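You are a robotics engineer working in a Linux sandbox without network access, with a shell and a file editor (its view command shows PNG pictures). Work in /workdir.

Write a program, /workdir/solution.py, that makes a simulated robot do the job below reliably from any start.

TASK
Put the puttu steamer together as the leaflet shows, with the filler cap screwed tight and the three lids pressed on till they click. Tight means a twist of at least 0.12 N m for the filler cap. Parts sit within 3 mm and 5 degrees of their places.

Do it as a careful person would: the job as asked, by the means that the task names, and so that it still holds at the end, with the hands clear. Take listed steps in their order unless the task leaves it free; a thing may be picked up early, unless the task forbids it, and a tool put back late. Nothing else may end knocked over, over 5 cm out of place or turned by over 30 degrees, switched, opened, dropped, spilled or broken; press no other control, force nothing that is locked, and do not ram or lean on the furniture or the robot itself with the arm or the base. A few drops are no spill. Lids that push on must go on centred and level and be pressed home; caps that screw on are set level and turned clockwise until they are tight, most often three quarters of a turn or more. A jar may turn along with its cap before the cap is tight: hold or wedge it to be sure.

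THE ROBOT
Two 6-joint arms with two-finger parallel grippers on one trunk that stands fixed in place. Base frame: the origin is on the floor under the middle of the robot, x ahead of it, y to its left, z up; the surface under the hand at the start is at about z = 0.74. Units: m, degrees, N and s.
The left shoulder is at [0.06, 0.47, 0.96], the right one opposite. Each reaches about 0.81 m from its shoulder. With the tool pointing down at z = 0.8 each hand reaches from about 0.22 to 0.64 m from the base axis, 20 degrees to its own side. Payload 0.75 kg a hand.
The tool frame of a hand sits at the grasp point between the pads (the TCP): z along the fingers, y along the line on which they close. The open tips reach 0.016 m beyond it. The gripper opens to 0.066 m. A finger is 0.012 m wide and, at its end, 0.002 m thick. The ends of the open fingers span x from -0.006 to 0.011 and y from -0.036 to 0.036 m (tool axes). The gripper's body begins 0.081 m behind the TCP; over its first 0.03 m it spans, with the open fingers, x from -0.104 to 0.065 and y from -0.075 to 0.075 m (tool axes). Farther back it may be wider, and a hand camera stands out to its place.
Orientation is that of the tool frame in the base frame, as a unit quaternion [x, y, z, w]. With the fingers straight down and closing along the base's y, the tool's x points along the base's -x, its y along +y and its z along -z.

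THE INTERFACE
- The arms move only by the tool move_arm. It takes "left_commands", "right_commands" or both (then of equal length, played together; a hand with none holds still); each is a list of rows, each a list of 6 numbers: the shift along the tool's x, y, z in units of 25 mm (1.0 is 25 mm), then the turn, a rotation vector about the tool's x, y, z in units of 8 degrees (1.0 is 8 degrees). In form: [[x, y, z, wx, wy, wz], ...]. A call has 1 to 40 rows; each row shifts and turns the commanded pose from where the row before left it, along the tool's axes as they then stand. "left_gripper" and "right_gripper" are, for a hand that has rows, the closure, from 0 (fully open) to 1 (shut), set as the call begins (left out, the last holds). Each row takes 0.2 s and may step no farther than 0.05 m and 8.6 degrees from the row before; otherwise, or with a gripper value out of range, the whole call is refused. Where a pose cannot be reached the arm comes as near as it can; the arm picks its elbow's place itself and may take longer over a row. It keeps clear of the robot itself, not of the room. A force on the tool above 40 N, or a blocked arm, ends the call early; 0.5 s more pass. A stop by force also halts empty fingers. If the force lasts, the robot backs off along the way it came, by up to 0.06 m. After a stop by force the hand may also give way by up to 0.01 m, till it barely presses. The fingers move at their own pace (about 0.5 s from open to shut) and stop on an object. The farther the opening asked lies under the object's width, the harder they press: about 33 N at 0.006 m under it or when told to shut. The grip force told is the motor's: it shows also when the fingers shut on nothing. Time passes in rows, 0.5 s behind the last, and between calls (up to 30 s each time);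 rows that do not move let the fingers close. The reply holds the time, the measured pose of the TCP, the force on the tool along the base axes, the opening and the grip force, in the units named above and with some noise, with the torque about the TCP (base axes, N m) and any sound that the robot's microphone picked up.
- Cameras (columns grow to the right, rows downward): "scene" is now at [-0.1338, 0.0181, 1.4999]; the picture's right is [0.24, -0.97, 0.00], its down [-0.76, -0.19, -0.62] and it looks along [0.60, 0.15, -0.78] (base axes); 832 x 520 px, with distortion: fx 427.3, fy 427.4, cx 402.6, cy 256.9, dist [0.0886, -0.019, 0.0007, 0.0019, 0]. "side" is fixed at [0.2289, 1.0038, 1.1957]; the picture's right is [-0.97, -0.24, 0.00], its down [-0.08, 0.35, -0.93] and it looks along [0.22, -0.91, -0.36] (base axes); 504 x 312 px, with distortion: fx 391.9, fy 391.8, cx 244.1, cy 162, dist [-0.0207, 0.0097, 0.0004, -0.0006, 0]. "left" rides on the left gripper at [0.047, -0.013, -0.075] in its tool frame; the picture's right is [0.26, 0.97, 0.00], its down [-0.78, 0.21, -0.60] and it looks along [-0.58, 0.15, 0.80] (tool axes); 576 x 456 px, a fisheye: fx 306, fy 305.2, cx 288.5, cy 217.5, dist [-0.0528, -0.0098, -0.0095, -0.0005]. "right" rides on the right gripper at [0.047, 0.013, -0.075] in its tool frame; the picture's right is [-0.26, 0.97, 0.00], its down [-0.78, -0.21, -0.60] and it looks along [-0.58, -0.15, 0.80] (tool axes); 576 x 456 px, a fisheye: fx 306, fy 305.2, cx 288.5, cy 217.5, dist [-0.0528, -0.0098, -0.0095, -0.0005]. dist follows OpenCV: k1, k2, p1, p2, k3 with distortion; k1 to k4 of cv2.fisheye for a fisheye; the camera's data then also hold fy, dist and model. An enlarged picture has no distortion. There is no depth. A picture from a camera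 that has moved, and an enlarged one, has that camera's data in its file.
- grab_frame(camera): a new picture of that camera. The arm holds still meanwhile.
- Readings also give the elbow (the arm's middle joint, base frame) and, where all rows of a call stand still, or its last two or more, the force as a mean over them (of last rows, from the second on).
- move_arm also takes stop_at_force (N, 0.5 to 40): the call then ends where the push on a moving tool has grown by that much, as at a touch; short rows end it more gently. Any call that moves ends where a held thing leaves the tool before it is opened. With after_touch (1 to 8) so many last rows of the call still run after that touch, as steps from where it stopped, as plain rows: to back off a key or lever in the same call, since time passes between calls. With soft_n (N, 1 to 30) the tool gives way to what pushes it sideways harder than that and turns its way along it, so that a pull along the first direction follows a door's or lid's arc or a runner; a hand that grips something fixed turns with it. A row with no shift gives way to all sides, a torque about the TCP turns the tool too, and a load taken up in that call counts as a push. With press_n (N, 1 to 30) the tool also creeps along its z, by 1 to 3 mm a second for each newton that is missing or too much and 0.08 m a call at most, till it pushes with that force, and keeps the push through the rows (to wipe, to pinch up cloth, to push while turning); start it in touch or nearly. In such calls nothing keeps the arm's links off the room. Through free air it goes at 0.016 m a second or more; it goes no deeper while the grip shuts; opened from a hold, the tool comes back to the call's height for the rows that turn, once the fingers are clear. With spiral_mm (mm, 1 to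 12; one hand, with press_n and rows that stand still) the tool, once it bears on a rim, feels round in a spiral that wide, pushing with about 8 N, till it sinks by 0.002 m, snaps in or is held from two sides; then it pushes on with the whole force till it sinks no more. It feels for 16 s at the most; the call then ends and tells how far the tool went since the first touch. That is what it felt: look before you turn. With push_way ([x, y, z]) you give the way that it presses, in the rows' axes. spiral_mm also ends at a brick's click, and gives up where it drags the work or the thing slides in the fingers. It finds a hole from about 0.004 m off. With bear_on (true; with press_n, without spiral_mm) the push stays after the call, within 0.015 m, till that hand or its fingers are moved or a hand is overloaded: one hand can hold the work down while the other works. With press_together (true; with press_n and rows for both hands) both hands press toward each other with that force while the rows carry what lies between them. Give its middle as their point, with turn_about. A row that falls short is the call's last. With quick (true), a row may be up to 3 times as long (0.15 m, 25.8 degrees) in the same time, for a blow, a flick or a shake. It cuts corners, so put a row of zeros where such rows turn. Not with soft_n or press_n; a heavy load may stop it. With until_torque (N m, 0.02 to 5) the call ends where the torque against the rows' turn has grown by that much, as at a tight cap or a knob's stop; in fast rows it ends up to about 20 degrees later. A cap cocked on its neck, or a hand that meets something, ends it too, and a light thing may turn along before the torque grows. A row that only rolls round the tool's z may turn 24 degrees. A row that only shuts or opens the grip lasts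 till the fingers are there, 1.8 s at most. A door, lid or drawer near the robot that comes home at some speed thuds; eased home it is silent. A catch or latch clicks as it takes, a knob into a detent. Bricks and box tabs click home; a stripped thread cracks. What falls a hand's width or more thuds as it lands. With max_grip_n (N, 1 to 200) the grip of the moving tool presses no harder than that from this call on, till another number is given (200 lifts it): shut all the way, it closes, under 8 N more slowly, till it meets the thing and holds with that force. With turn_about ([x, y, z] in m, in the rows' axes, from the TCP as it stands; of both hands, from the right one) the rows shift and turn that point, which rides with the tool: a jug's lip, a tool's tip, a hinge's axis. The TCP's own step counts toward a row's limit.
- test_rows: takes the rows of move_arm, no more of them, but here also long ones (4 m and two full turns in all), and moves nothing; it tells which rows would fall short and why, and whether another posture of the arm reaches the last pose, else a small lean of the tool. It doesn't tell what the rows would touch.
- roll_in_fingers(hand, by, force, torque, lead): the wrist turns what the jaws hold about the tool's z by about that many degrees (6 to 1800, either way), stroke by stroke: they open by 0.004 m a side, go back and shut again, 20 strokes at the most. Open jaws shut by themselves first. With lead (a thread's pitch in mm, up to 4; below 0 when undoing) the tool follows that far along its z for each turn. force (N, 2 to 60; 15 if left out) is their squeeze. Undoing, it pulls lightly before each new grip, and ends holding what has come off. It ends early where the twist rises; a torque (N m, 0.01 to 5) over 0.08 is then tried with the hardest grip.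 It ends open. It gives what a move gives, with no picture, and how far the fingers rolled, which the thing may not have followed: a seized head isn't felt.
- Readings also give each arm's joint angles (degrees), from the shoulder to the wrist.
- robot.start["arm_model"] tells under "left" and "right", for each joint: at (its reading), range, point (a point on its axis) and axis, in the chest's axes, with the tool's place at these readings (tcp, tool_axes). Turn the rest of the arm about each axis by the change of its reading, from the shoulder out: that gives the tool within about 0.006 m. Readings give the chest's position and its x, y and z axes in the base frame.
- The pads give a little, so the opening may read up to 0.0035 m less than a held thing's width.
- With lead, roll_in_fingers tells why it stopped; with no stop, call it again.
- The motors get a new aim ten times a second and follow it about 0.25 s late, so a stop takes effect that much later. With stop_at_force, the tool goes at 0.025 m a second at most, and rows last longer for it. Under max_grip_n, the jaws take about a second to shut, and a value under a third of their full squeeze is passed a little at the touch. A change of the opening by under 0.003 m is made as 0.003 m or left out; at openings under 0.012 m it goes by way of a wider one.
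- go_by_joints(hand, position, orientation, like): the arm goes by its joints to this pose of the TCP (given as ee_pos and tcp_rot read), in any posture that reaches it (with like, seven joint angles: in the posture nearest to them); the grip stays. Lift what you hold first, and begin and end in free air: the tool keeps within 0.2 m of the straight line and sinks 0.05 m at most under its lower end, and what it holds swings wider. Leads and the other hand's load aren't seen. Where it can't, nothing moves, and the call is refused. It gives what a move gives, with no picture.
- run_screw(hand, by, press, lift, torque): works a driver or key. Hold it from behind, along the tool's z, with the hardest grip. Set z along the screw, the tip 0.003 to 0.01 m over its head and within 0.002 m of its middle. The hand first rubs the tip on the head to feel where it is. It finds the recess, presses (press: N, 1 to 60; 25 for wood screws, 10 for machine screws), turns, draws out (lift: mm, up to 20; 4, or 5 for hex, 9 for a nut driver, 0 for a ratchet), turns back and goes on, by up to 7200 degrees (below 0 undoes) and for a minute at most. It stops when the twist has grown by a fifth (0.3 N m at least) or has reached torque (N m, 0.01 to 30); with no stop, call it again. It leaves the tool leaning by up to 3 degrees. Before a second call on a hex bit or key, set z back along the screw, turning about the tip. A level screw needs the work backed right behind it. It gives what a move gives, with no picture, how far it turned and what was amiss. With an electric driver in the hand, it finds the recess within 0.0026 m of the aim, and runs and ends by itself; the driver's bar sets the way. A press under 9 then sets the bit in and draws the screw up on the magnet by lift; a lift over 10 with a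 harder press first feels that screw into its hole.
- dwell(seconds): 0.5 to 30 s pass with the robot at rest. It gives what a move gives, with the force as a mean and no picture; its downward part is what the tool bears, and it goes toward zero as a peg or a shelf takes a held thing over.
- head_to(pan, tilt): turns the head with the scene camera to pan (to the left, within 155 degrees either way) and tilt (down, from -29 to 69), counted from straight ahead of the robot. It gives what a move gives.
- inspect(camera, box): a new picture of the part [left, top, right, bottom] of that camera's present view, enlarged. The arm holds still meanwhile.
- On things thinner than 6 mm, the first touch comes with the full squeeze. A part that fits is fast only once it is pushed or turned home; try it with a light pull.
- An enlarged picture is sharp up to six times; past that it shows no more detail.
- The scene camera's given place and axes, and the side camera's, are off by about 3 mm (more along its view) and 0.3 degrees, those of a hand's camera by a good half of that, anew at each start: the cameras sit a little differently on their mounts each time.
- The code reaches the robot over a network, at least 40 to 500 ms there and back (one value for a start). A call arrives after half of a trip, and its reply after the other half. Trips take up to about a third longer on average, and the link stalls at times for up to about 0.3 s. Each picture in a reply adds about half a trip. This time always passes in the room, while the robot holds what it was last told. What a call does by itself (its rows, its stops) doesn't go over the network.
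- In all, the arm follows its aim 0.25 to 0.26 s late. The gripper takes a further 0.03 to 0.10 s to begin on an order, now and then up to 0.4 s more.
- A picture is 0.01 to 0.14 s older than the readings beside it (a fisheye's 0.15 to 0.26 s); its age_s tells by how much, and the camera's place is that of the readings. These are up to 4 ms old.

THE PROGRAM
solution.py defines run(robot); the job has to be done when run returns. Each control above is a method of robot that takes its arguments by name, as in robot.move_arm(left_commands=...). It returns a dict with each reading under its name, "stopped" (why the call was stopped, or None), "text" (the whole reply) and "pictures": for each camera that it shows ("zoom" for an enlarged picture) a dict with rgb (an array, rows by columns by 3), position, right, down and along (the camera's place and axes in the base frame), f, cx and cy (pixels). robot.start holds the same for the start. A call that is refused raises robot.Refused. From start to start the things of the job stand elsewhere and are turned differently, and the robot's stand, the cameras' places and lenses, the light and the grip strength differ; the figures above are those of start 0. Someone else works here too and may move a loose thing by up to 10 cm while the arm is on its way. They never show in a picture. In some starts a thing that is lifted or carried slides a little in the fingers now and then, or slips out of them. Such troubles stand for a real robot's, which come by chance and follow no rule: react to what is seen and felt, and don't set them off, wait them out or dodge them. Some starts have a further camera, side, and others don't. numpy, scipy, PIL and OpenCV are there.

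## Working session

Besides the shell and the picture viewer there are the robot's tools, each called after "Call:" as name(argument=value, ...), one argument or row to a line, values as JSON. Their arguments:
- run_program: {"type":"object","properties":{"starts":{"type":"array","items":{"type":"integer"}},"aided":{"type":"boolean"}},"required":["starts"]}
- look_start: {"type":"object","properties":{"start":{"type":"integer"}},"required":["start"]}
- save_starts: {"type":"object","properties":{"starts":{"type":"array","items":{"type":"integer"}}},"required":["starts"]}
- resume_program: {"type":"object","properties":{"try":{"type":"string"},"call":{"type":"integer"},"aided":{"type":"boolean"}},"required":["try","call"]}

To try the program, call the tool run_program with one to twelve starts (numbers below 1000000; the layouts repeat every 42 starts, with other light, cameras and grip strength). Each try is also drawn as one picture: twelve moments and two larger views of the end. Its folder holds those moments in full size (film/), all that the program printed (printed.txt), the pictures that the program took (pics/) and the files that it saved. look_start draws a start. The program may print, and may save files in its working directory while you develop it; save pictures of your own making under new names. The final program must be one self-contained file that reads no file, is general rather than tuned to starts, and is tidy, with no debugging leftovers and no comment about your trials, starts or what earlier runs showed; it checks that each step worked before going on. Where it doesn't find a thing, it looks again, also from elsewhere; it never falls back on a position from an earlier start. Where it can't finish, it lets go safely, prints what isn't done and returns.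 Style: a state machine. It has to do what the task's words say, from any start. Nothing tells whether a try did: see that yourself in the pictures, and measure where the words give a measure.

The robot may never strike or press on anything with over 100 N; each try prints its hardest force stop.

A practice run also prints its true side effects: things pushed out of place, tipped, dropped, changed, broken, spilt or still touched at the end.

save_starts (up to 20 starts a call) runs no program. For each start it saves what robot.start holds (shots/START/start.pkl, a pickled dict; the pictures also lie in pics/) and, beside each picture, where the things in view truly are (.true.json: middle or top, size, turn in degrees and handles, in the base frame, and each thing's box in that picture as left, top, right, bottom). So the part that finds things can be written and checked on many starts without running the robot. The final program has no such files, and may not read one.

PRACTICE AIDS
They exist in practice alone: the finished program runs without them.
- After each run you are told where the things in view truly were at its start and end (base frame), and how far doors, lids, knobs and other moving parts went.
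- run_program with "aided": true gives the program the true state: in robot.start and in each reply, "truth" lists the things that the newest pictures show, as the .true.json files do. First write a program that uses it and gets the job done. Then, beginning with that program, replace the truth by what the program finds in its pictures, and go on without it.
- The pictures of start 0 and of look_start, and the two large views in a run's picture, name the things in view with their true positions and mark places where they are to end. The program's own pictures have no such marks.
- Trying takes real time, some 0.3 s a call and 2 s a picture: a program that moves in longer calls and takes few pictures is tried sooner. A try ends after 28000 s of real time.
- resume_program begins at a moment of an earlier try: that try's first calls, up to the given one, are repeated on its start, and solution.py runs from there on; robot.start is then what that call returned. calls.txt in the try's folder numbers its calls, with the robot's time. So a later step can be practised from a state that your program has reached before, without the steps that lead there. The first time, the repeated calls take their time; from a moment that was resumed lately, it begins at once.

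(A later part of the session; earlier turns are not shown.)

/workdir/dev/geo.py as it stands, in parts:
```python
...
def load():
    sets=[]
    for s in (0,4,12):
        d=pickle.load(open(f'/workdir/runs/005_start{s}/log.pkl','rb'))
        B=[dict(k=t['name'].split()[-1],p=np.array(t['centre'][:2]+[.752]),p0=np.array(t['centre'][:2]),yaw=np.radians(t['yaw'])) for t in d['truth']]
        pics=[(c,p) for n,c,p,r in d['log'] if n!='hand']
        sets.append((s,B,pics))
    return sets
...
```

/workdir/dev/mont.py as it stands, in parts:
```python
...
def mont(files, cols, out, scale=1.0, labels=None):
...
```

```bash
cd /workdir; cat src/10_math.py src/20_parts.py src/30_vision.py
```

```text
import itertools

import cv2
import numpy as np
from scipy.spatial.transform import Rotation

MM = 0.001
UP = np.array([0.0, 0.0, 1.0])


class Trouble(Exception):
    """A step didn't work out."""


# ---------------------------------------------------------------- rigid motions (4 x 4 matrices)

def norm(v):
    return np.linalg.norm(v, axis=-1)


def unit(v):
    return v / np.maximum(norm(v), 1e-12)[..., None]


def heading(angle):
    return np.stack([np.cos(angle), np.sin(angle), 0 * angle], -1)


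def turn(rotvec):
    return cv2.Rodrigues(np.asarray(rotvec, float))[0]


def rotvec(rot):
    return Rotation.from_matrix(rot).as_rotvec()


def pose(pos=(0, 0, 0), rot=np.eye(3)):
    out = np.eye(4)
    out[:3, :3], out[:3, 3] = rot, pos
    return out


def inverse(T):
    return pose(-T[:3, :3].T @ T[:3, 3], T[:3, :3].T)


def apply(T, points):
    return np.asarray(points) @ T[:3, :3].T + T[:3, 3]


def shifted(T, by):
    return pose(T[:3, 3] + by, T[:3, :3])


def nudged(T, twist):
    """T shifted by twist[:3] and turned about its own origin by twist[3:], in the outer axes."""
    return pose(T[:3, 3] + twist[:3], turn(twist[3:]) @ T[:3, :3])


def twist_between(A, B):
    """The twist that nudges A onto B."""
    return np.r_[B[:3, 3] - A[:3, 3], rotvec(B[:3, :3] @ A[:3, :3].T)]


def swing(a, b):
    """The shortest rotation that takes the direction a to b."""
    axis = np.cross(a, b)
    return turn(unit(axis) * np.arctan2(norm(axis), a @ b))


def angle_between(a, b):
    return np.degrees(np.arctan2(norm(np.cross(a, b)), a @ b))


def wrapped(angle):
    return (angle + np.pi) % (2 * np.pi) - np.pi


def spread(shift, tilt):
    """Covariance of a twist from deviations in mm and degrees (each one number, or three)."""
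    return np.diag(np.r_[np.ones(3) * shift * MM, np.radians(np.ones(3) * tilt)] ** 2 + 1e-16)


# ---------------------------------------------------------------- the parts (mm, from the middle of each foot)

NOZZLES = 52 * heading(np.radians([0.0, 120.0, 240.0]))


def rim(r, z, at=(0, 0, 0), weight=1.0):
    """A circular edge."""
    return ("rim", r, z, z, np.array(at, float), weight)


def wall(r, low, high, at=(0, 0, 0), weight=1.0):
    """The two sides of a cylinder, as seen from the eye."""
    return ("wall", r, low, high, np.array(at, float), weight)


def solid(inner, outer, low, high, at=(0, 0, 0)):
    """A hollow cylinder that hides what is behind it and that the hands must not hit."""
    return (at[0], at[1], inner, outer, low, high)


EDGES = {
    "pot": [rim(85, 85), rim(72.6, 84.6)],
    "plate": [rim(86.9, 9.9), wall(9, 12, 35), rim(9, 36.5, weight=0.5)]
    + [edge for at in NOZZLES for edge in
       (rim(4.65, 30.5, at, 2.0), rim(19.5, 30.4, at, 0.6), rim(21.5, 28.4, at, 0.6), rim(21.5, 10.3, at, 0.4))],
    "cap": [rim(12.5, 14), wall(12.9, 1, 13), rim(12.9, 0.5, weight=0.5)],
    "ring": [rim(28, 7), rim(22.3, 6.9), rim(27.9, 0.3, weight=0.6)],
    "tube": [rim(23.4, 150, weight=1.5), wall(25, 48, 148), wall(25, 2, 42, weight=0.5), rim(28.2, 44.7, weight=0.7),
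             rim(25, 0, weight=0.4)],
    "sleeve": [rim(26, 49.8, weight=1.5), rim(29.6, 48), wall(29.8, 3, 47), rim(29.8, 2.2, weight=0.6)],
    "sieve": [rim(21, 2.4, weight=1.5), wall(1.3, 10, 105, weight=0.7), wall(5.4, 111, 122), rim(5.4, 110.2),
              rim(4.2, 124.3, weight=0.5)],
    "lid": [rim(27, 8.6), rim(27.5, 0, weight=0.5), wall(7.9, 18, 24), rim(7.9, 17), rim(7.2, 25.2, weight=0.7)],
}
SOLIDS = {
    "pot": [solid(73, 85, 83, 85), solid(84, 93, 28, 58), solid(72, 84, 10, 72), solid(0, 62, 0, 10)],
    "plate": [solid(0, 87, 7, 10), solid(0, 9, 10, 36.5), solid(0, 5.7, 36, 44.6)]
    + [solid(0, 21.5, 10, 28.5, at) for at in NOZZLES] + [solid(0, 19.5, 28, 30.4, at) for at in NOZZLES],
    "cap": [solid(0, 12.8, 0, 14)],
    "ring": [solid(22.3, 28, 0, 7)],
    "tube": [solid(23.2, 25, 0, 150), solid(23.2, 28.2, 42.5, 45)],
    "sleeve": [solid(26, 29.8, 0, 49)],
    "sieve": [solid(0, 21, 0, 2.5), solid(0, 1.5, 2, 110), solid(0, 5.4, 110, 124)],
    "lid": [solid(0, 27.4, 0, 8.6), solid(0, 5, 8, 17), solid(0, 7.8, 17, 25)],
}
COUNT = {"pot": 1, "plate": 1, "cap": 1, "ring": 3, "tube": 3, "sleeve": 3, "sieve": 3, "lid": 3}


class Part:
    """One part and where it is thought to be."""

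    def __init__(self, kind, T):
        self.kind, self.T = kind, T

    @property
    def pos(self):
        return self.T[:3, 3]

    @property
    def axis(self):
        return self.T[:3, 2]

    def at(self, height):
        """The point on its axis at that height in mm."""
        return self.pos + self.axis * height * MM

    def outline(self, eye, step):
        """Points on its edges, some step mm apart, with their directions and weights."""
        eye = apply(inverse(self.T), eye) / MM
        points, ways, weights = [], [], []
        for shape, r, low, high, at, weight in EDGES[self.kind]:
            if shape == "rim":
                out = heading(np.linspace(0, 2 * np.pi, int(np.clip(2 * np.pi * r / step, 12, 120)), endpoint=False))
                z, way = np.full(len(out), low), np.cross(UP, out)
            else:
                dx, dy = (eye - at)[:2]
                if np.hypot(dx, dy) < 1.3 * r:
                    continue
                n = int(np.clip((high - low) / step, 3, 30))
                out = heading(np.arctan2(dy, dx) + np.arccos(r / np.hypot(dx, dy)) * np.repeat([1, -1], n))
                z, way = np.tile(np.linspace(low, high, n), 2), np.tile(UP, (2 * n, 1))
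            points.append(at + r * out + z[:, None] * UP)
            ways.append(way)
            weights.append(np.full(len(z), weight))
        return apply(self.T, np.vstack(points) * MM), np.vstack(ways) @ self.T[:3, :3].T, np.hstack(weights)

    def hides(self, points, eye):
        """Which of the points it hides from the eye."""
        back = inverse(self.T)
        p = apply(back, points) / MM
        ray = apply(back, eye) / MM - p + 1e-9
        hidden = np.zeros(len(p), bool)
        for x, y, inner, outer, low, high in SOLIDS[self.kind]:
            ends = np.clip([(low + 0.7 - p[:, 2]) / ray[:, 2], (high - 0.7 - p[:, 2]) / ray[:, 2]], 0, 1)
            first, last = ends.min(0), ends.max(0)
            q, d = p[:, :2] - (x, y), ray[:, :2]
            nearest = np.clip(-(q * d).sum(1) / (d * d).sum(1), first, last)
            near, one, other = (norm(q + t[:, None] * d) for t in (nearest, first, last))
            hidden |= (last > first) & (near < outer - 0.6) & (np.maximum(one, other) > inner + 0.6)
        return hidden

    def distance(self, points):
        """How far each point is from it (m)."""
        p = apply(inverse(self.T), points) / MM
        gaps = []
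        for x, y, inner, outer, low, high in SOLIDS[self.kind]:
            r, z = np.hypot(p[..., 0] - x, p[..., 1] - y), p[..., 2]
            across, along = np.maximum(inner - r, r - outer), np.maximum(low - z, z - high)
            gaps.append(np.hypot(np.maximum(across, 0), np.maximum(along, 0)) + np.minimum(np.maximum(across, along), 0))
        return np.min(gaps, 0) * MM


# ---------------------------------------------------------------- pictures, and fitting the parts' edges to them

class View:
    """A picture and its camera. T is the camera's pose; free marks the pixels that may show parts."""

    def __init__(self, pic):
        self.rgb = pic["rgb"]
        self.size = np.array(self.rgb.shape[1::-1])
        self.f = np.array([pic["f"], pic.get("fy", pic["f"])])
        self.centre = np.array([pic["cx"], pic["cy"]])
        self.dist, self.fisheye = pic.get("dist"), pic.get("model") == "fisheye"
        axes = Rotation.from_matrix(np.column_stack([pic["right"], pic["down"], pic["along"]]))
        self.T = pose(pic["position"], axes.as_matrix())
        self.free = np.zeros(self.rgb.shape[:2], np.uint8)
        self.free[3:-3, 3:-3] = 1
        if self.fisheye:
            rows, cols = np.indices(self.free.shape)
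            self.free[np.hypot(cols - self.centre[0], rows - self.centre[1]) > 0.96 * self.f[0]] = 0
        self.image = np.sqrt(self.rgb.astype(np.float32) + 12) * 24
        self.smooth = cv2.GaussianBlur(self.image, (0, 0), 0.7)
        self.maps = {}

    @property
    def eye(self):
        return self.T[:3, 3]

    def project(self, points):
        c = apply(inverse(self.T), points)
        if self.fisheye:
            r = norm(c[..., :2]) + 1e-12
            angle = np.minimum(np.arctan2(r, c[..., 2]), 1.3)
            xy = c[..., :2] * (angle * np.polyval(np.r_[self.dist[::-1], 1], angle ** 2) / r)[..., None]
        else:
            xy = c[..., :2] / np.maximum(c[..., 2:], 1e-3)
            if self.dist is not None:
                k1, k2, p1, p2, k3 = self.dist
                x, y = np.clip(xy[..., 0], -1.8, 1.8), np.clip(xy[..., 1], -1.8, 1.8)
                r2 = x * x + y * y
                gain = 1 + r2 * (k1 + r2 * (k2 + r2 * k3))
                xy = np.stack([x * gain + 2 * p1 * x * y + p2 * (r2 + 2 * x * x),
                               y * gain + 2 * p2 * x * y + p1 * (r2 + 2 * y * y)], -1)
        return xy * self.f + self.centre

    def shows(self, uv):
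        at = np.clip(np.round(uv).astype(int), 0, self.size - 1)
        return self.free[at[..., 1], at[..., 0]] > 0

    def cover(self, points, margin):
        """Rule out the part of the picture that a convex body with these corners takes up."""
        hull = cv2.convexHull(np.clip(self.project(points), -9999, 9999).astype(np.int32))
        cv2.fillConvexPoly(self.free, hull, 0)
        cv2.polylines(self.free, [hull], True, 0, 2 * margin)

    def edge_maps(self, blur):
        """For each of eight directions, how surely (0 to 1) an edge across it lies near each pixel."""
        if blur not in self.maps:
            if 0 not in self.maps:
                soft = cv2.GaussianBlur(self.image, (0, 0), 1.0)
                dx, dy = cv2.Sobel(soft, -1, 1, 0) / 8, cv2.Sobel(soft, -1, 0, 1) / 8
                xx, yy, xy = (dx * dx).sum(2), (dy * dy).sum(2), (dx * dy).sum(2)
                way, strength = 0.5 * np.arctan2(2 * xy, xx - yy), np.hypot(xx - yy, 2 * xy)
                sure = strength / (strength + 20 + 12 * np.median(strength))
                self.maps[0] = [(sure * np.cos(way - k * np.pi / 8) ** 12).astype(np.float32) for k in range(8)]
            disc = cv2.getStructuringElement(cv2.MORPH_ELLIPSE, (2 * (blur // 2) + 1,) * 2)
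            maps = np.array([cv2.GaussianBlur(cv2.dilate(m, disc), (0, 0), 0.5 * blur) for m in self.maps[0]])
            maps[:, self.free == 0] = 0.2
            self.maps[blur] = maps
        return self.maps[blur]

    def edges_across(self, uv, normal, reach):
        """The edges on a line across each point: offsets in pixels, and how sure each is (0 where there is none)."""
        steps = np.arange(-reach - 1.5, reach + 1.6, 0.5)
        line = steps[None, :, None] * normal[:, None]
        along = normal[:, ::-1] * (1, -1)
        colour = sum(cv2.remap(self.smooth, ((uv + k * along)[:, None] + line).astype(np.float32), None,
                               cv2.INTER_LINEAR, borderMode=cv2.BORDER_REPLICATE) for k in (-1.5, 0, 1.5)) / 3
        slope = norm(colour[:, 4:] - colour[:, :-4])
        before, here, after = slope[:, :-2], slope[:, 1:-1], slope[:, 2:]
        peak = (here >= before) & (here > after)
        offset = steps[3:-3] + 0.25 * peak * (before - after) / np.minimum(before - 2 * here + after, -1e-6)
        return offset, peak * here ** 2 / (here ** 2 + 14 * here + 150)


class Freedom:
    """A way in which a fit may move some parts and cameras together: a twist about T's origin with covariance cov."""

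    def __init__(self, T, cov, members):
        self.T, self.cov, self.members = T, cov, members
        self.start = T

    def move(self, twist):
        motion = nudged(self.T, twist) @ inverse(self.T)
        for thing in [self] + self.members:
            thing.T = motion @ thing.T


def free_part(part, cov):
    return Freedom(part.T, cov, [part])


class Fit:
    """Moves the freedoms till the edges of the parts lie on those in the views. Others only hide things."""

    def __init__(self, views, parts, freedoms, others=()):
        self.views, self.parts, self.freedoms, self.others = views, parts, freedoms, list(others)
        self.prior = np.zeros((6 * len(freedoms),) * 2)
        for k, freedom in enumerate(freedoms):
            self.prior[6 * k:6 * k + 6, 6 * k:6 * k + 6] = freedom.cov
        self.cov, self.match, self.seen = self.prior, {}, {}

    def samples(self, view, pixels):
        """Visible edge points, so many pixels apart: place, normal, weight, owner and derivative by the twists."""
        found = []
        for index, part in enumerate(self.parts):
            step = pixels * norm(part.at(20) - view.eye) / view.f[0] / MM
            points, ways, weights = part.outline(view.eye, step)
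            found.append((points, ways, weights, np.full(len(points), index)))
        columns = [np.concatenate(column) for column in zip(*found)]
        columns = [column[view.shows(view.project(columns[0]))] for column in columns]
        for part in self.parts + self.others:
            if len(columns[0]):
                clear = ~part.hides(columns[0], view.eye)
                columns = [column[clear] for column in columns]
        points, ways, weights, owner = columns
        uv = view.project(points)
        slope = np.stack([view.project(points + 1e-5 * e) - uv for e in np.eye(3)], -1) / 1e-5
        normal = unit((slope @ ways[..., None])[..., 0])[:, ::-1] * (1, -1)
        derivative = []
        for freedom in self.freedoms:
            sign = np.array([part in freedom.members for part in self.parts], int)[owner] - (view in freedom.members)
            lever = np.cross((points - freedom.T[:3, 3])[:, None], slope)
            derivative.append(np.concatenate([slope, lever], -1) * sign[:, None, None])
        return uv, normal, weights, owner, np.concatenate(derivative, -1)

    def offsets(self):
        return np.concatenate([twist_between(freedom.start, freedom.T) for freedom in self.freedoms])

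    def move(self, twists):
        for freedom, twist in zip(self.freedoms, twists.reshape(-1, 6)):
            freedom.move(twist)

    def search(self, rounds=5, draws=1500):
        """Find the edges roughly, anywhere within the freedoms' covariance."""
        random = np.random.default_rng(0)
        cov, stiffness = 1.5 * self.prior, np.linalg.inv(self.prior)
        for _ in range(rounds):
            twists = random.standard_normal((draws, len(cov))) @ np.linalg.cholesky(cov + 1e-18 * np.eye(len(cov))).T
            twists[0] = 0
            total = twists + self.offsets()
            score, blurs = -0.15 * ((total @ stiffness) * total).sum(1), []
            for view in self.views:
                uv, normal, weights, _, derivative = self.samples(view, 9)
                if len(uv) < 6:
                    continue
                moves = (derivative.reshape(-1, len(cov)) @ twists.T).reshape(len(uv), 2, -1).astype(np.float32)
                blurs.append(int(np.clip(np.median(moves.std(2)) / 3.5, 1, 5)))
                cols, rows = (np.clip(moves[:, k] + uv[:, k, None] + 0.5, 0, view.size[k] - 1).astype(int) for k in (0, 1))
                way = np.round(np.arctan2(normal[:, 1], normal[:, 0]) * 8 / np.pi).astype(int) % 8
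                score = score + weights @ view.edge_maps(blurs[-1])[way[:, None], rows, cols]
            if not blurs:
                break
            best = twists[np.argsort(-score)[:30]]
            self.move(best[0])
            cov = 0.6 * (best - best[0]).T @ (best - best[0]) / len(best) + 0.1 * cov
        return self

    def refine(self, widths=(3.0, 2.0, 1.3, 1.0)):
        """Lay the edges exactly; match and seen then tell, per view and part, the share and number that were found."""
        stiffness = np.linalg.inv(self.prior)
        for width in widths:
            lines = []
            for view in self.views:
                uv, normal, weights, owner, derivative = self.samples(view, 4)
                if len(uv):
                    lines.append((view, weights, owner, (normal[..., None] * derivative).sum(1))
                                 + view.edges_across(uv, normal, np.ceil(3 * width)))
            step, start = np.zeros(len(stiffness)), self.offsets()
            for _ in range(4):
                matrix, pull = stiffness.copy(), -stiffness @ start
                for view, weights, owner, slope, offset, sure in lines:
                    miss = offset - (slope @ step)[:, None]
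                    merit = sure * np.exp(-0.5 * (miss / width) ** 2)
                    pick = np.arange(len(merit)), merit.argmax(1)
                    weighted = slope.T * weights * merit[pick] / (3 * width ** 2)
                    matrix += weighted @ slope
                    pull += weighted @ offset[pick]
                    hit = (sure * (abs(miss) < 1.2)).max(1) > 0.2
                    for index, part in enumerate(self.parts):
                        mine = owner == index
                        self.seen[view, part] = int(hit[mine].sum())
                        self.match[view, part] = (weights * hit)[mine].sum() / max(weights[mine].sum(), 1e-9)
                self.cov = np.linalg.inv(matrix)
                step = self.cov @ pull
            self.move(step)
        return self
```

```bash
cd /workdir; cat dev/base.py dev/dbg.py dev/mont.py dev/e2.py dev/cal1.py dev/cal2.py dev/cal3.py dev/fing.py; ls shots/0 shots/0/pics; python3 -c "
import pickle
s=pickle.load(open('shots/0/start.pkl','rb'))
print(s.keys())
import json
print(json.dumps(s['arm_model'],default=lambda o:o.tolist())[:3000])
"
```

```text
import numpy as np, cv2, pickle, os, time
from scipy.spatial.transform import Rotation as Rot
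np.set_printoptions(precision=4,suppress=True,linewidth=200)

def proj(pic, P):
    P=np.atleast_2d(P)-pic['position']
    c=np.stack([P@pic['right'],P@pic['down'],P@pic['along']],1)
    d=pic.get('dist')
    if pic.get('model')=='fisheye':
        r=np.hypot(c[:,0],c[:,1])+1e-12; th=np.arctan2(r,c[:,2]); t2=th*th
        g=th*(1+t2*(d[0]+t2*(d[1]+t2*(d[2]+t2*d[3]))))/r
        return np.stack([pic['f']*g*c[:,0]+pic['cx'],pic['fy']*g*c[:,1]+pic['cy']],1)
    x,y=c[:,0]/c[:,2],c[:,1]/c[:,2]
    k1,k2,p1,p2,k3=[0]*5 if d is None else d
    r2=x*x+y*y; g=1+k1*r2+k2*r2*r2+k3*r2**3
    return np.stack([pic['f']*(x*g+2*p1*x*y+p2*(r2+2*x*x))+pic['cx'],pic.get('fy',pic['f'])*(y*g+p1*(r2+2*y*y)+2*p2*x*y)+pic['cy']],1)

def rows(p0,R0,p1,R1,step=0.03):
    rv=(R0.inv()*R1).as_rotvec()
    n=int(max(1,np.ceil(np.linalg.norm(p1-p0)/step),np.ceil(np.degrees(np.linalg.norm(rv))/7)))
    out=[];R=R0
    for i in range(n):
        d=R.inv().apply((p1-p0)/n)
        out.append([float(v) for v in list(d/0.025)+list(np.degrees(rv/n)/8)]); R=R*Rot.from_rotvec(rv/n)
    return out
def tool(az,pitch,roll=0):
    return Rot.from_euler('z',az,degrees=True)*Rot.from_euler('y',180-pitch,degrees=True)*Rot.from_euler('z',roll,degrees=True)
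class H:
    def __init__(s,robot,h):
        s.r=robot;s.h=h;s.last=robot.start;s.p=np.array(robot.start[h+'_ee_pos']);s.R=Rot.from_quat(robot.start[h+'_tcp_rot'])
    def go(s,p,R=None,step=0.03,extra=0,tag='',**k):
        R=s.R if R is None else R; p=np.array(p,float)
        rs=rows(s.p,s.R,p,R,step)+[[0]*6]*extra
        if 'g' in k: k[s.h+'_gripper']=k.pop('g')
        while rs:
            r=s.r.move_arm(**{s.h+'_commands':rs[:40]},**k); rs=rs[40:]
        s.p,s.R=p,R; s.show(r,tag); return r
    def show(s,r,tag=''):
        s.last=r;h=s.h
        s.mp=np.array(r[h+'_ee_pos']); s.mR=Rot.from_quat(r[h+'_tcp_rot'])
        print(tag,'t',r['t'],'cmd',s.p,'err mm',np.round((s.mp-s.p)*1000,1),'deg',np.round(np.degrees((s.mR*s.R.inv()).as_rotvec()),2),'F',r[h+'_contact_force'],'q',r[h+'_joint angles'],'gap',r[h+'_finger_gap'],r['stopped'] or '')
def zoom(robot,pic,P,w,cam='scene'):
    u,v=proj(pic,np.array(P))[0]
    Hh,W=pic['rgb'].shape[:2]; a=Hh/W
    u=np.clip(u,w,W-w); v=np.clip(v,w*a,Hh-w*a)
    return robot.inspect(camera=cam,box=[int(u-w),int(v-w*a),int(u+w),int(v+w*a)])['pictures']['zoom']
import sys,pickle,glob,os
sys.path.insert(0,'/workdir/dev')
from mont import mont
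for f in sorted(glob.glob('/workdir/src/*.py')): exec(compile(open(f).read(),f,'exec'))
np.set_printoptions(precision=3,suppress=True,linewidth=200)
def overlay(view,parts,others=(),scale=1,mask=True):
    im=view.rgb[...,::-1].copy()
    if mask: im[view.free==0]=im[view.free==0]//2+np.array([60,0,0],np.uint8)
    if scale!=1: im=cv2.resize(im,None,fx=scale,fy=scale,interpolation=cv2.INTER_CUBIC)
    if parts:
        uv=Fit([view],parts,[Freedom(np.eye(4),np.eye(6),[])],others).samples(view,5)[0]
        for u,v in np.round((uv+.5)*scale-.5).astype(int): im[v:v+1+(scale>1),u:u+1+(scale>1)]=(0,255,0)
    return im
import sys, cv2, numpy as np
def mont(files, cols, out, scale=1.0, labels=None):
    ims=[cv2.imread(f) if isinstance(f,str) else f for f in files]
    h=max(i.shape[0] for i in ims); w=max(i.shape[1] for i in ims)
    rows=(len(ims)+cols-1)//cols
    M=np.zeros((rows*h,cols*w,3),np.uint8)
    for k,i in enumerate(ims):
        r,c=divmod(k,cols); M[r*h:r*h+i.shape[0],c*w:c*w+i.shape[1]]=i
        if labels: cv2.putText(M,str(labels[k]),(c*w+5,r*h+22),0,0.7,(0,255,255),2)
    if scale!=1: M=cv2.resize(M,None,fx=scale,fy=scale,interpolation=cv2.INTER_AREA if scale<1 else cv2.INTER_CUBIC)
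    cv2.imwrite(out,M)
if __name__=='__main__':
    fs=sys.argv[4:]
    mont(fs,int(sys.argv[2]),sys.argv[1],float(sys.argv[3]),[f.split('/')[-1][:-4] for f in fs])
def run(robot):
    s=robot.start; pic=s['pictures']['scene']; side=s['pictures']['side']
    T=s['truth']; LOG=[]
    L=H(robot,'left'); Rr=H(robot,'right')
    L.go([0.30,0.60,1.10],tool(0,0)); Rr.go([0.25,-0.45,1.10],tool(0,0))
    seen=set()
    for t in T:
        if t['name'] in seen: continue
        seen.add(t['name'])
        big=t['name'] in ('puttu pot','nozzle plate','puttu tube','stemmed sieve')
        LOG.append((t['name'],'scene',zoom(robot,pic,t['centre'],70),None))
        u,v=proj(side,np.array(t['centre']))[0]
        if 0<u<504 and 0<v<312: LOG.append((t['name'],'side',zoom(robot,side,t['centre'],65 if big else 42,'side'),None))
    pot=np.array([t['centre'] for t in T if t['name']=='puttu pot'][0])
    pl=np.array([t['centre'] for t in T if t['name']=='nozzle plate'][0])
    def shot(Hn,p,R,**k):
        Hn.go(p,R,**k)
        r=robot.grab_frame(camera=Hn.h)
        LOG.append(('hand',Hn.h,r['pictures'][Hn.h],{k:v for k,v in Hn.last.items() if k!='pictures'}))
    def at(p,z): return np.array([p[0],p[1],z])
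    shot(L,at(pl,0.98),tool(0,0))
    shot(L,at(pl,0.88),tool(0,0))
    shot(L,at(pl,0.88),tool(0,0,80))
    shot(L,at(pl,0.88),tool(0,0,160))
    shot(L,at(pl,0.88),tool(-15,0,-80))
    shot(L,at(pl,0.90),tool(-15,0,-160))
    shot(L,at(pl,0.90),tool(-15,20,-160))
    shot(L,at(pl,0.90),tool(-15,20,0))
    shot(L,[0.36,0.35,0.88],tool(-20,0))
    shot(L,[0.36,0.35,0.96],tool(-20,0))
    shot(L,[0.36,0.15,0.92],tool(-45,0))
    shot(L,at(pot,0.92),tool(-35,0))
    shot(L,at(pot,0.92),tool(-35,25))
    shot(L,at(pot,1.02),tool(-35,0))
    shot(L,at(pot,1.05),tool(-35,25))
    shot(L,at(pot,1.05),tool(-35,25,-160))
    shot(L,at(pot,1.12),tool(-35,35,-160))
    shot(L,at(pot,1.12),tool(-35,35,160-360+35))
    shot(L,at(pot,1.0),tool(-35,10,-90))
    shot(L,[0.36,0.02,0.92],tool(-50,20))
    shot(L,[0.44,0.02,0.95],tool(-50,30))
    L.go([0.30,0.60,1.10],tool(0,0))
    shot(Rr,[0.36,-0.15,0.98],tool(45,0))
    shot(Rr,[0.36,-0.15,0.88],tool(45,0))
    shot(Rr,[0.36,-0.0,0.90],tool(55,20))
    shot(Rr,[0.45,-0.1,0.96],tool(40,20))
    shot(Rr,[0.52,-0.1,0.98],tool(40,30))
    shot(Rr,[0.52,-0.1,0.98],tool(40,30,160))
    shot(Rr,[0.45,-0.2,0.98],tool(30,0,90))
    pickle.dump(dict(log=LOG,truth=T,start=s),open('log.pkl','wb'))
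exec(open('/workdir/dev/dbg.py').read())
import time
X,BB=pickle.load(open('tmp/geo.pkl','rb'))
def fingers(gap):
    out=[]
    for s in (1,-1):
        secs=[(16,-3.5,7.5,2),(-15,-14,18,14),(-42,-23,27,24),(-55,-25,37,27),(-80,-22,24,26)]
        for a,b in zip(secs,secs[1:]):
            C=np.array([[x*MM,s*(gap/2+y*MM),z*MM] for z,x0,x1,t in (a,b) for x in (x0,x1) for y in (0,t)])
            out.append(np.vstack([C,(C[:4]+C[4:])/2]))
    return out
res=[];ims=[]
for s in (0,4,12):
    d=pickle.load(open(f'runs/005_start{s}/log.pkl','rb'))
    parts=[Part(b['k'],pose(b['p'],turn([0,0,b['yaw']]))) for b in BB[s]]
    for i,(n,h,pic,r) in enumerate([l for l in d['log'] if l[0]=='hand']):
        t0=time.time()
        v=View(pic); T=pose(r[h+'_ee_pos'],Rotation.from_quat(r[h+'_tcp_rot']).as_matrix())
        for C in fingers(r[h+'_finger_gap']): v.cover(apply(T,C),3)
        cam0=v.T.copy(); fr=Freedom(T,spread(6,3),[v])
        fit=Fit([v],parts,[fr]).search(7,3000).refine()
        tw=twist_between(T,fr.T); n=sum(fit.seen.values()); m=sum(fit.seen[k] for k in fit.seen)/sum(fit.seen[k]/max(fit.match[k],.01) for k in fit.seen)
        sd=np.sqrt(np.diag(fit.cov))
        if s==12: print(s,i,h[0],np.round(r[h+'_joint angles']).astype(int)[[0,1,3,4,5,6]],(tw[:3]*1000).round(1),np.degrees(tw[3:]).round(2),n,round(m,2),(sd[:3].max()*1000).round(2),round(time.time()-t0,1))
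        res.append(dict(s=s,i=i,h=h,r=r,cam0=cam0,cam=v.T,T=T,Tt=fr.T,cov=fit.cov,n=n,m=m))
        if s==12: ims.append(overlay(v,parts))
pickle.dump(res,open('tmp/cal1.pkl','wb'))
k=(0,2,8,23,24,26); mont([ims[i] for i in k],3,'tmp/m.png',1,k)
exec(open('/workdir/dev/dbg.py').read())
res=pickle.load(open('tmp/cal1.pkl','rb'))
def fk(m,q):
    T=np.eye(4); J=[]
    for i in (0,1,3,4,5,6):
        a=unit(np.array(m['axis'][i])); p=np.array(m['point'][i])+[0,0,.96]
        J.append((apply(T,p),T[:3,:3]@a))
        R=turn(a*np.radians(q[i]-m['at'][i])); T=T@pose(p-R@p,R)
    T=T@pose(np.array(m['tcp'])+[0,0,.96],np.array(m['tool_axes']).T)
    Jm=np.array([np.r_[np.cross(a,T[:3,3]-p),a] for p,a in J]).T
    return T,Jm,J
for s in (0,4,12):
    m=pickle.load(open(f'shots/{s}/start.pkl','rb'))['arm_model']
    for h in ('left',):
        rs=[r for r in res if r['s']==s and r['h']==h and r['m']>.85]
        Y=[];Js=[];Rs=[];Gs=[];fe=[]
        for r in rs:
            T,J,JJ=fk(m[h],r['r'][h+'_joint angles']); fe.append(twist_between(T,r['T']))
            Y.append(twist_between(r['T'],r['Tt'])); Js.append(J); Rs.append(T[:3,:3])
            ms=[(JJ[2][0],.9,1),(JJ[3][0],.7,2),(JJ[4][0],.3,3),(T[:3,3]-.12*T[:3,2],.9,5)]
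            Gs.append([sum(np.cross(p-JJ[j][0],[0,0,-9.8*w])@JJ[j][1] for p,w,k in ms if j<=k) for j in range(6)])
        Y=np.array(Y);Js=np.array(Js);Rs=np.array(Rs);Gs=np.array(Gs); fe=np.array(fe)
        print(s,h,len(rs),'fk err',(fe[:,:3].std(0)*1000).round(2),(fe[:,:3].mean(0)*1000).round(2),np.degrees(fe[:,3:].std(0)).round(2))
        def fit(A,y,sc,name):
            A=A.reshape(-1,A.shape[-1]); x=np.linalg.solve(A.T@A+1e-4*np.eye(A.shape[1]),A.T@y.ravel()); e=(y.ravel()-A@x).reshape(-1,3)
            print('   ',name,(x*sc).round(2),'res',(e.std(0)*sc).round(2)); return e*sc
        fit(Js[:,3:],Y[:,3:],57.3,'rot joints')
        e=fit(np.concatenate([Js[:,3:],(Js[:,3:]*Gs[:,None])[...,[1,3,4]]],2),Y[:,3:],57.3,'rot joints+grav')
        fit(np.concatenate([Js[:,3:],Rs,np.tile(np.eye(3),(len(rs),1,1))],2),Y[:,3:],57.3,'rot joints+tool+world')
        fit(np.concatenate([Js[:,:3,:5],Rs],2),Y[:,:3],1000,'pos joints+tool')
        e2=fit(np.concatenate([Js[:,:3,:5],Rs,np.tile(np.eye(3),(len(rs),1,1))],2),Y[:,:3],1000,'pos joints+tool+world')
        if s==0: print(np.c_[Y[:,:3]*1000,np.degrees(Y[:,3:]),e2,e,[np.array(r['r'][h+'_joint angles'])[[0,1,3,4,5,6]].round() for r in rs]].round(1))
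exec(open('/workdir/dev/cal2.py').read().split('for s in (0,4,12)')[0])
for s in (0,4,12):
    m=pickle.load(open(f'shots/{s}/start.pkl','rb'))['arm_model']
    for h in ('left','right'):
        rs=[r for r in res if r['s']==s and r['h']==h]
        A=[];Y=[];W=[]
        for r in rs:
            T,J,JJ=fk(m[h],r['r'][h+'_joint angles']); R=T[:3,:3]
            ms=[(JJ[2][0],.9,1),(JJ[3][0],.7,2),(JJ[4][0],.3,3),(T[:3,3]-.12*T[:3,2],.9,5)]
            G=np.array([sum(np.cross(p-JJ[j][0],[0,0,-9.8*w])@JJ[j][1] for p,w,k in ms if j<=k) for j in range(6)])
            Y.append(twist_between(r['T'],r['Tt']))
            A.append(np.c_[J,(J*G)[:,1:5],np.kron(np.eye(2),R)]); W.append(np.linalg.inv(r['cov']+spread(.3,.08)))
        sd=np.r_[np.radians([3]*6),np.radians([.1,.1,1,1]),[.002]*3,np.radians([.2]*3)]
        w=np.ones(len(rs))
        for it in range(8):
            x=np.linalg.solve(sum(k*a.T@ww@a for k,a,ww in zip(w,A,W))+np.diag(sd**-2),sum(k*a.T@ww@y for k,a,ww,y in zip(w,A,W,Y)))
            E=np.array([y-a@x for a,y in zip(A,Y)]); c=np.array([e@ww@e for e,ww in zip(E,W)]); w=1/(1+c/10)**2
        print(s,h,'q',np.degrees(x[:6]).round(2),'g',np.degrees(x[6:10]).round(2),'m',(x[10:13]*1000).round(1),np.degrees(x[13:]).round(2),'res',np.r_[E[c<20,:3].std(0)*1000,np.degrees(E[c<20,3:].std(0))].round(2))
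        for r,e,cc in zip(rs,E,c):
            if cc>20: print('   out',r['i'],r['n'],round(r['m'],2),np.r_[e[:3]*1000,np.degrees(e[3:])].round(1))
exec(open('/workdir/dev/dbg.py').read())
acc={'left':[], 'right':[]}; M={}
for s in range(40):
    d=pickle.load(open(f'shots/{s}/start.pkl','rb'))
    for h in acc:
        v=View(d['pictures'][h]); m=d['arm_model'][h]
        T=pose(np.array(m['tcp'])+d['chest position'],Rotation.from_matrix(np.array(m['tool_axes']).T).as_matrix())
        M.setdefault(h,[]).append(inverse(T)@v.T)
        g=v.rgb.astype(np.float32).mean(2); acc[h].append(g)
for h in acc:
    print(h,np.mean(M[h],0).round(5),np.std(M[h],0).max())
ims=[cv2.cvtColor(np.clip(np.mean([np.clip((g-40)/30,0,1) for g in acc[h]],0)*255,0,255).astype(np.uint8),cv2.COLOR_GRAY2BGR) for h in acc]
d=pickle.load(open(f'shots/7/start.pkl','rb'))
ims+= [np.clip((d['pictures'][h]['rgb'][...,::-1]/255.)**.5*300,0,255).astype(np.uint8) for h in acc]
for im in ims:
    for x in range(0,576,50): cv2.line(im,(x,0),(x,6),(0,0,255)); cv2.putText(im,str(x),(x,16),0,.35,(0,0,255))
    for y in range(0,456,50): cv2.line(im,(0,y),(6,y),(0,0,255)); cv2.putText(im,str(y),(8,y+3),0,.35,(0,0,255))
mont(ims,2,'tmp/m.png',1.3)
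# leaflet
def ray(v,uv):
    from scipy.optimize import least_squares
    r=least_squares(lambda x:v.project(apply(v.T,np.r_[x,1]))-uv,[0,0]).x; return v.T[:3,:3]@unit(np.r_[r,1])
d=pickle.load(open(f'shots/0/start.pkl','rb')); a,b=View(d['pictures']['scene']),View(d['pictures']['side'])
for ua,ub in (((322,61),(33,115)),((507,84),(122,83))):
    ra,rb=ray(a,np.array(ua)),ray(b,np.array(ub)); t=np.linalg.lstsq(np.c_[ra,-rb],b.eye-a.eye,rcond=None)[0]; print('top',a.eye+t[0]*ra,b.eye+t[1]*rb)
for ua in ((478,219),(317,190)):
    r=ray(a,np.array(ua)); print('foot',a.eye+r*(.742-a.eye[2])/r[2])
for ua in ((633,400),(626,253),(272,193),(205,283)):
    r=ray(a,np.array(ua)); print('board',a.eye+r*(.752-a.eye[2])/r[2])
shots/0:
pics
start.pkl

shots/0/pics:
000_left.json
000_left.png
000_left.true.json
000_right.json
000_right.png
000_right.true.json
000_scene.json
000_scene.png
000_scene.true.json
000_side.json
000_side.png
000_side.true.json
dict_keys(['stopped', 'text', 't', 'left_ee_pos', 'left_tcp_rot', 'left_contact_force', 'left_ft_torque', 'left_finger_gap', 'left_grasp_force', 'left_joint angles', 'left_elbow', 'right_ee_pos', 'right_tcp_rot', 'right_contact_force', 'right_ft_torque', 'right_finger_gap', 'right_grasp_force', 'right_joint angles', 'right_elbow', 'chest position', 'chest axes', 'head pan, tilt', 'pictures', 'arm_model'])
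{"left": {"at": [51.67, 15.46, 0.0, 82.32, 0.1, 83.19, 51.41], "range": [[-175.0, 175.0], [-104.0, 70.0], [0.0, 0.0], [2.0, 178.0], [-175.0, 175.0], [-105.0, 126.0], [-175.0, 175.0]], "point": [[0.06, 0.47, -0.048], [0.06, 0.47, 0.0], [0.06, 0.47, 0.0], [0.1452, 0.3623, 0.2733], [0.2681, 0.2068, 0.2462], [0.3295, 0.1291, 0.2327], [0.3283, 0.1304, 0.128]], "axis": [[0.0, 0.0, -1.0], [0.7844, 0.6202, 0.0], [0.0, 0.0, 0.0], [0.7844, 0.6202, 0.0], [-0.6145, 0.7772, 0.1353], [0.7843, 0.6204, -0.0017], [0.0119, -0.0123, 0.9999]], "slides": [false, false, false, false, false, false, false], "tcp": [0.3272, 0.1316, 0.033], "tool_axes": [[-0.9999, 0.0034, 0.0111], [0.0035, 0.9999, 0.0122], [-0.0111, 0.0123, -0.9999]]}, "right": {"at": [49.61, 3.01, 0.0, 74.92, -0.01, 102.9, 49.38], "range": [[-175.0, 175.0], [-104.0, 70.0], [0.0, 0.0], [2.0, 178.0], [-175.0, 175.0], [-105.0, 126.0], [-175.0, 175.0]], "point": [[0.06, -0.47, -0.0481], [0.06, -0.47, 0.0], [0.06, -0.47, 0.0], [0.1087, -0.4127, 0.2965], [0.2355, -0.2638, 0.3383], [0.2988, -0.1893, 0.3592], [0.2979, -0.1904, 0.2545]], "axis": [[0.0, 0.0, 1.0], [-0.7616, 0.648, 0.0], [0.0, 0.0, 0.0], [-0.7616, 0.648, 0.0], [0.6337, 0.7448, 0.2092], [-0.7616, 0.6481, -0.0003], [-0.0091, -0.011, -0.9999]], "slides": [false, false, false, false, false, false, false], "tcp": [0.2971, -0.1915, 0.1595], "tool_axes": [[-1.0, -0.003, 0.0083], [-0.0031, 0.9999, -0.011], [-0.0083, -0.011, -0.9999]]}}
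```

View /workdir/start0/pics/000_scene.png

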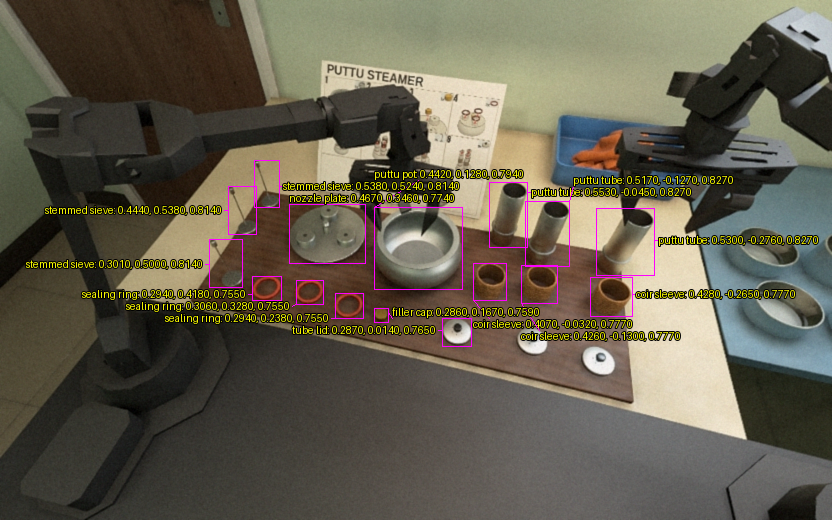

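```bash
cd /workdir; cat > dev/v1.py <<'E'
exec(open('/workdir/dev/dbg.py').read())
d=pickle.load(open('runs/005_start0/log.pkl','rb'))
Z=[l for l in d['log'] if l[1]=='scene']
print([z[0] for z in Z])
mont([z[2]['rgb'][...,::-1] for z in Z],3,'tmp/m.png',.6)
Hh=[l for l in d['log'] if l[0]=='hand']
k=(1,6,9,14,16,22,24,26)
mont([Hh[i][2]['rgb'][...,::-1] for i in k],4,'tmp/m2.png',.75,k)
print(d['truth'][:3])
E
python3 dev/v1.py; ls runs/003_start0/pics runs/004_start0/pics | head -60
```

```text
['puttu pot', 'nozzle plate', 'sealing ring', 'puttu tube', 'coir sleeve', 'stemmed sieve', 'filler cap', 'tube lid']
[{'name': 'puttu pot', 'centre': [0.442, 0.128, 0.794], 'size': [0.188, 0.188, 0.085], 'yaw': 90.0, 'tilt': 0, 'foot_top_z': [0.752, 0.837]}, {'name': 'nozzle plate', 'centre': [0.467, 0.346, 0.774], 'size': [0.174, 0.174, 0.045], 'yaw': -75.0, 'tilt': 0, 'foot_top_z': [0.752, 0.797]}, {'name': 'sealing ring', 'centre': [0.294, 0.418, 0.755], 'size': [0.056, 0.056, 0.007], 'yaw': 90.0, 'tilt': 0, 'foot_top_z': [0.752, 0.759]}]
runs/003_start0/pics:
000_left.json
000_left.png
000_right.json
000_right.png
000_scene.json
000_scene.png
000_side.json
000_side.png
004_scene.json
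004_scene.png
005_zoom.json
005_zoom.png
006_zoom.json
006_zoom.png
007_zoom.json
007_zoom.png
008_zoom.json
008_zoom.png
009_zoom.json
009_zoom.png
010_zoom.json
010_zoom.png
011_zoom.json
011_zoom.png
012_zoom.json
012_zoom.png
013_zoom.json
013_zoom.png
015_zoom.json
015_zoom.png
016_zoom.json
016_zoom.png
017_zoom.json
017_zoom.png
018_zoom.json
018_zoom.png

runs/004_start0/pics:
000_left.json
000_left.png
000_right.json
000_right.png
000_scene.json
000_scene.png
000_side.json
000_side.png
068_zoom.json
068_zoom.png
069_zoom.json
069_zoom.png
072_zoom.json
072_zoom.png
073_zoom.json
073_zoom.png
075_zoom.json
075_zoom.png
077_zoom.json
077_zoom.png
```

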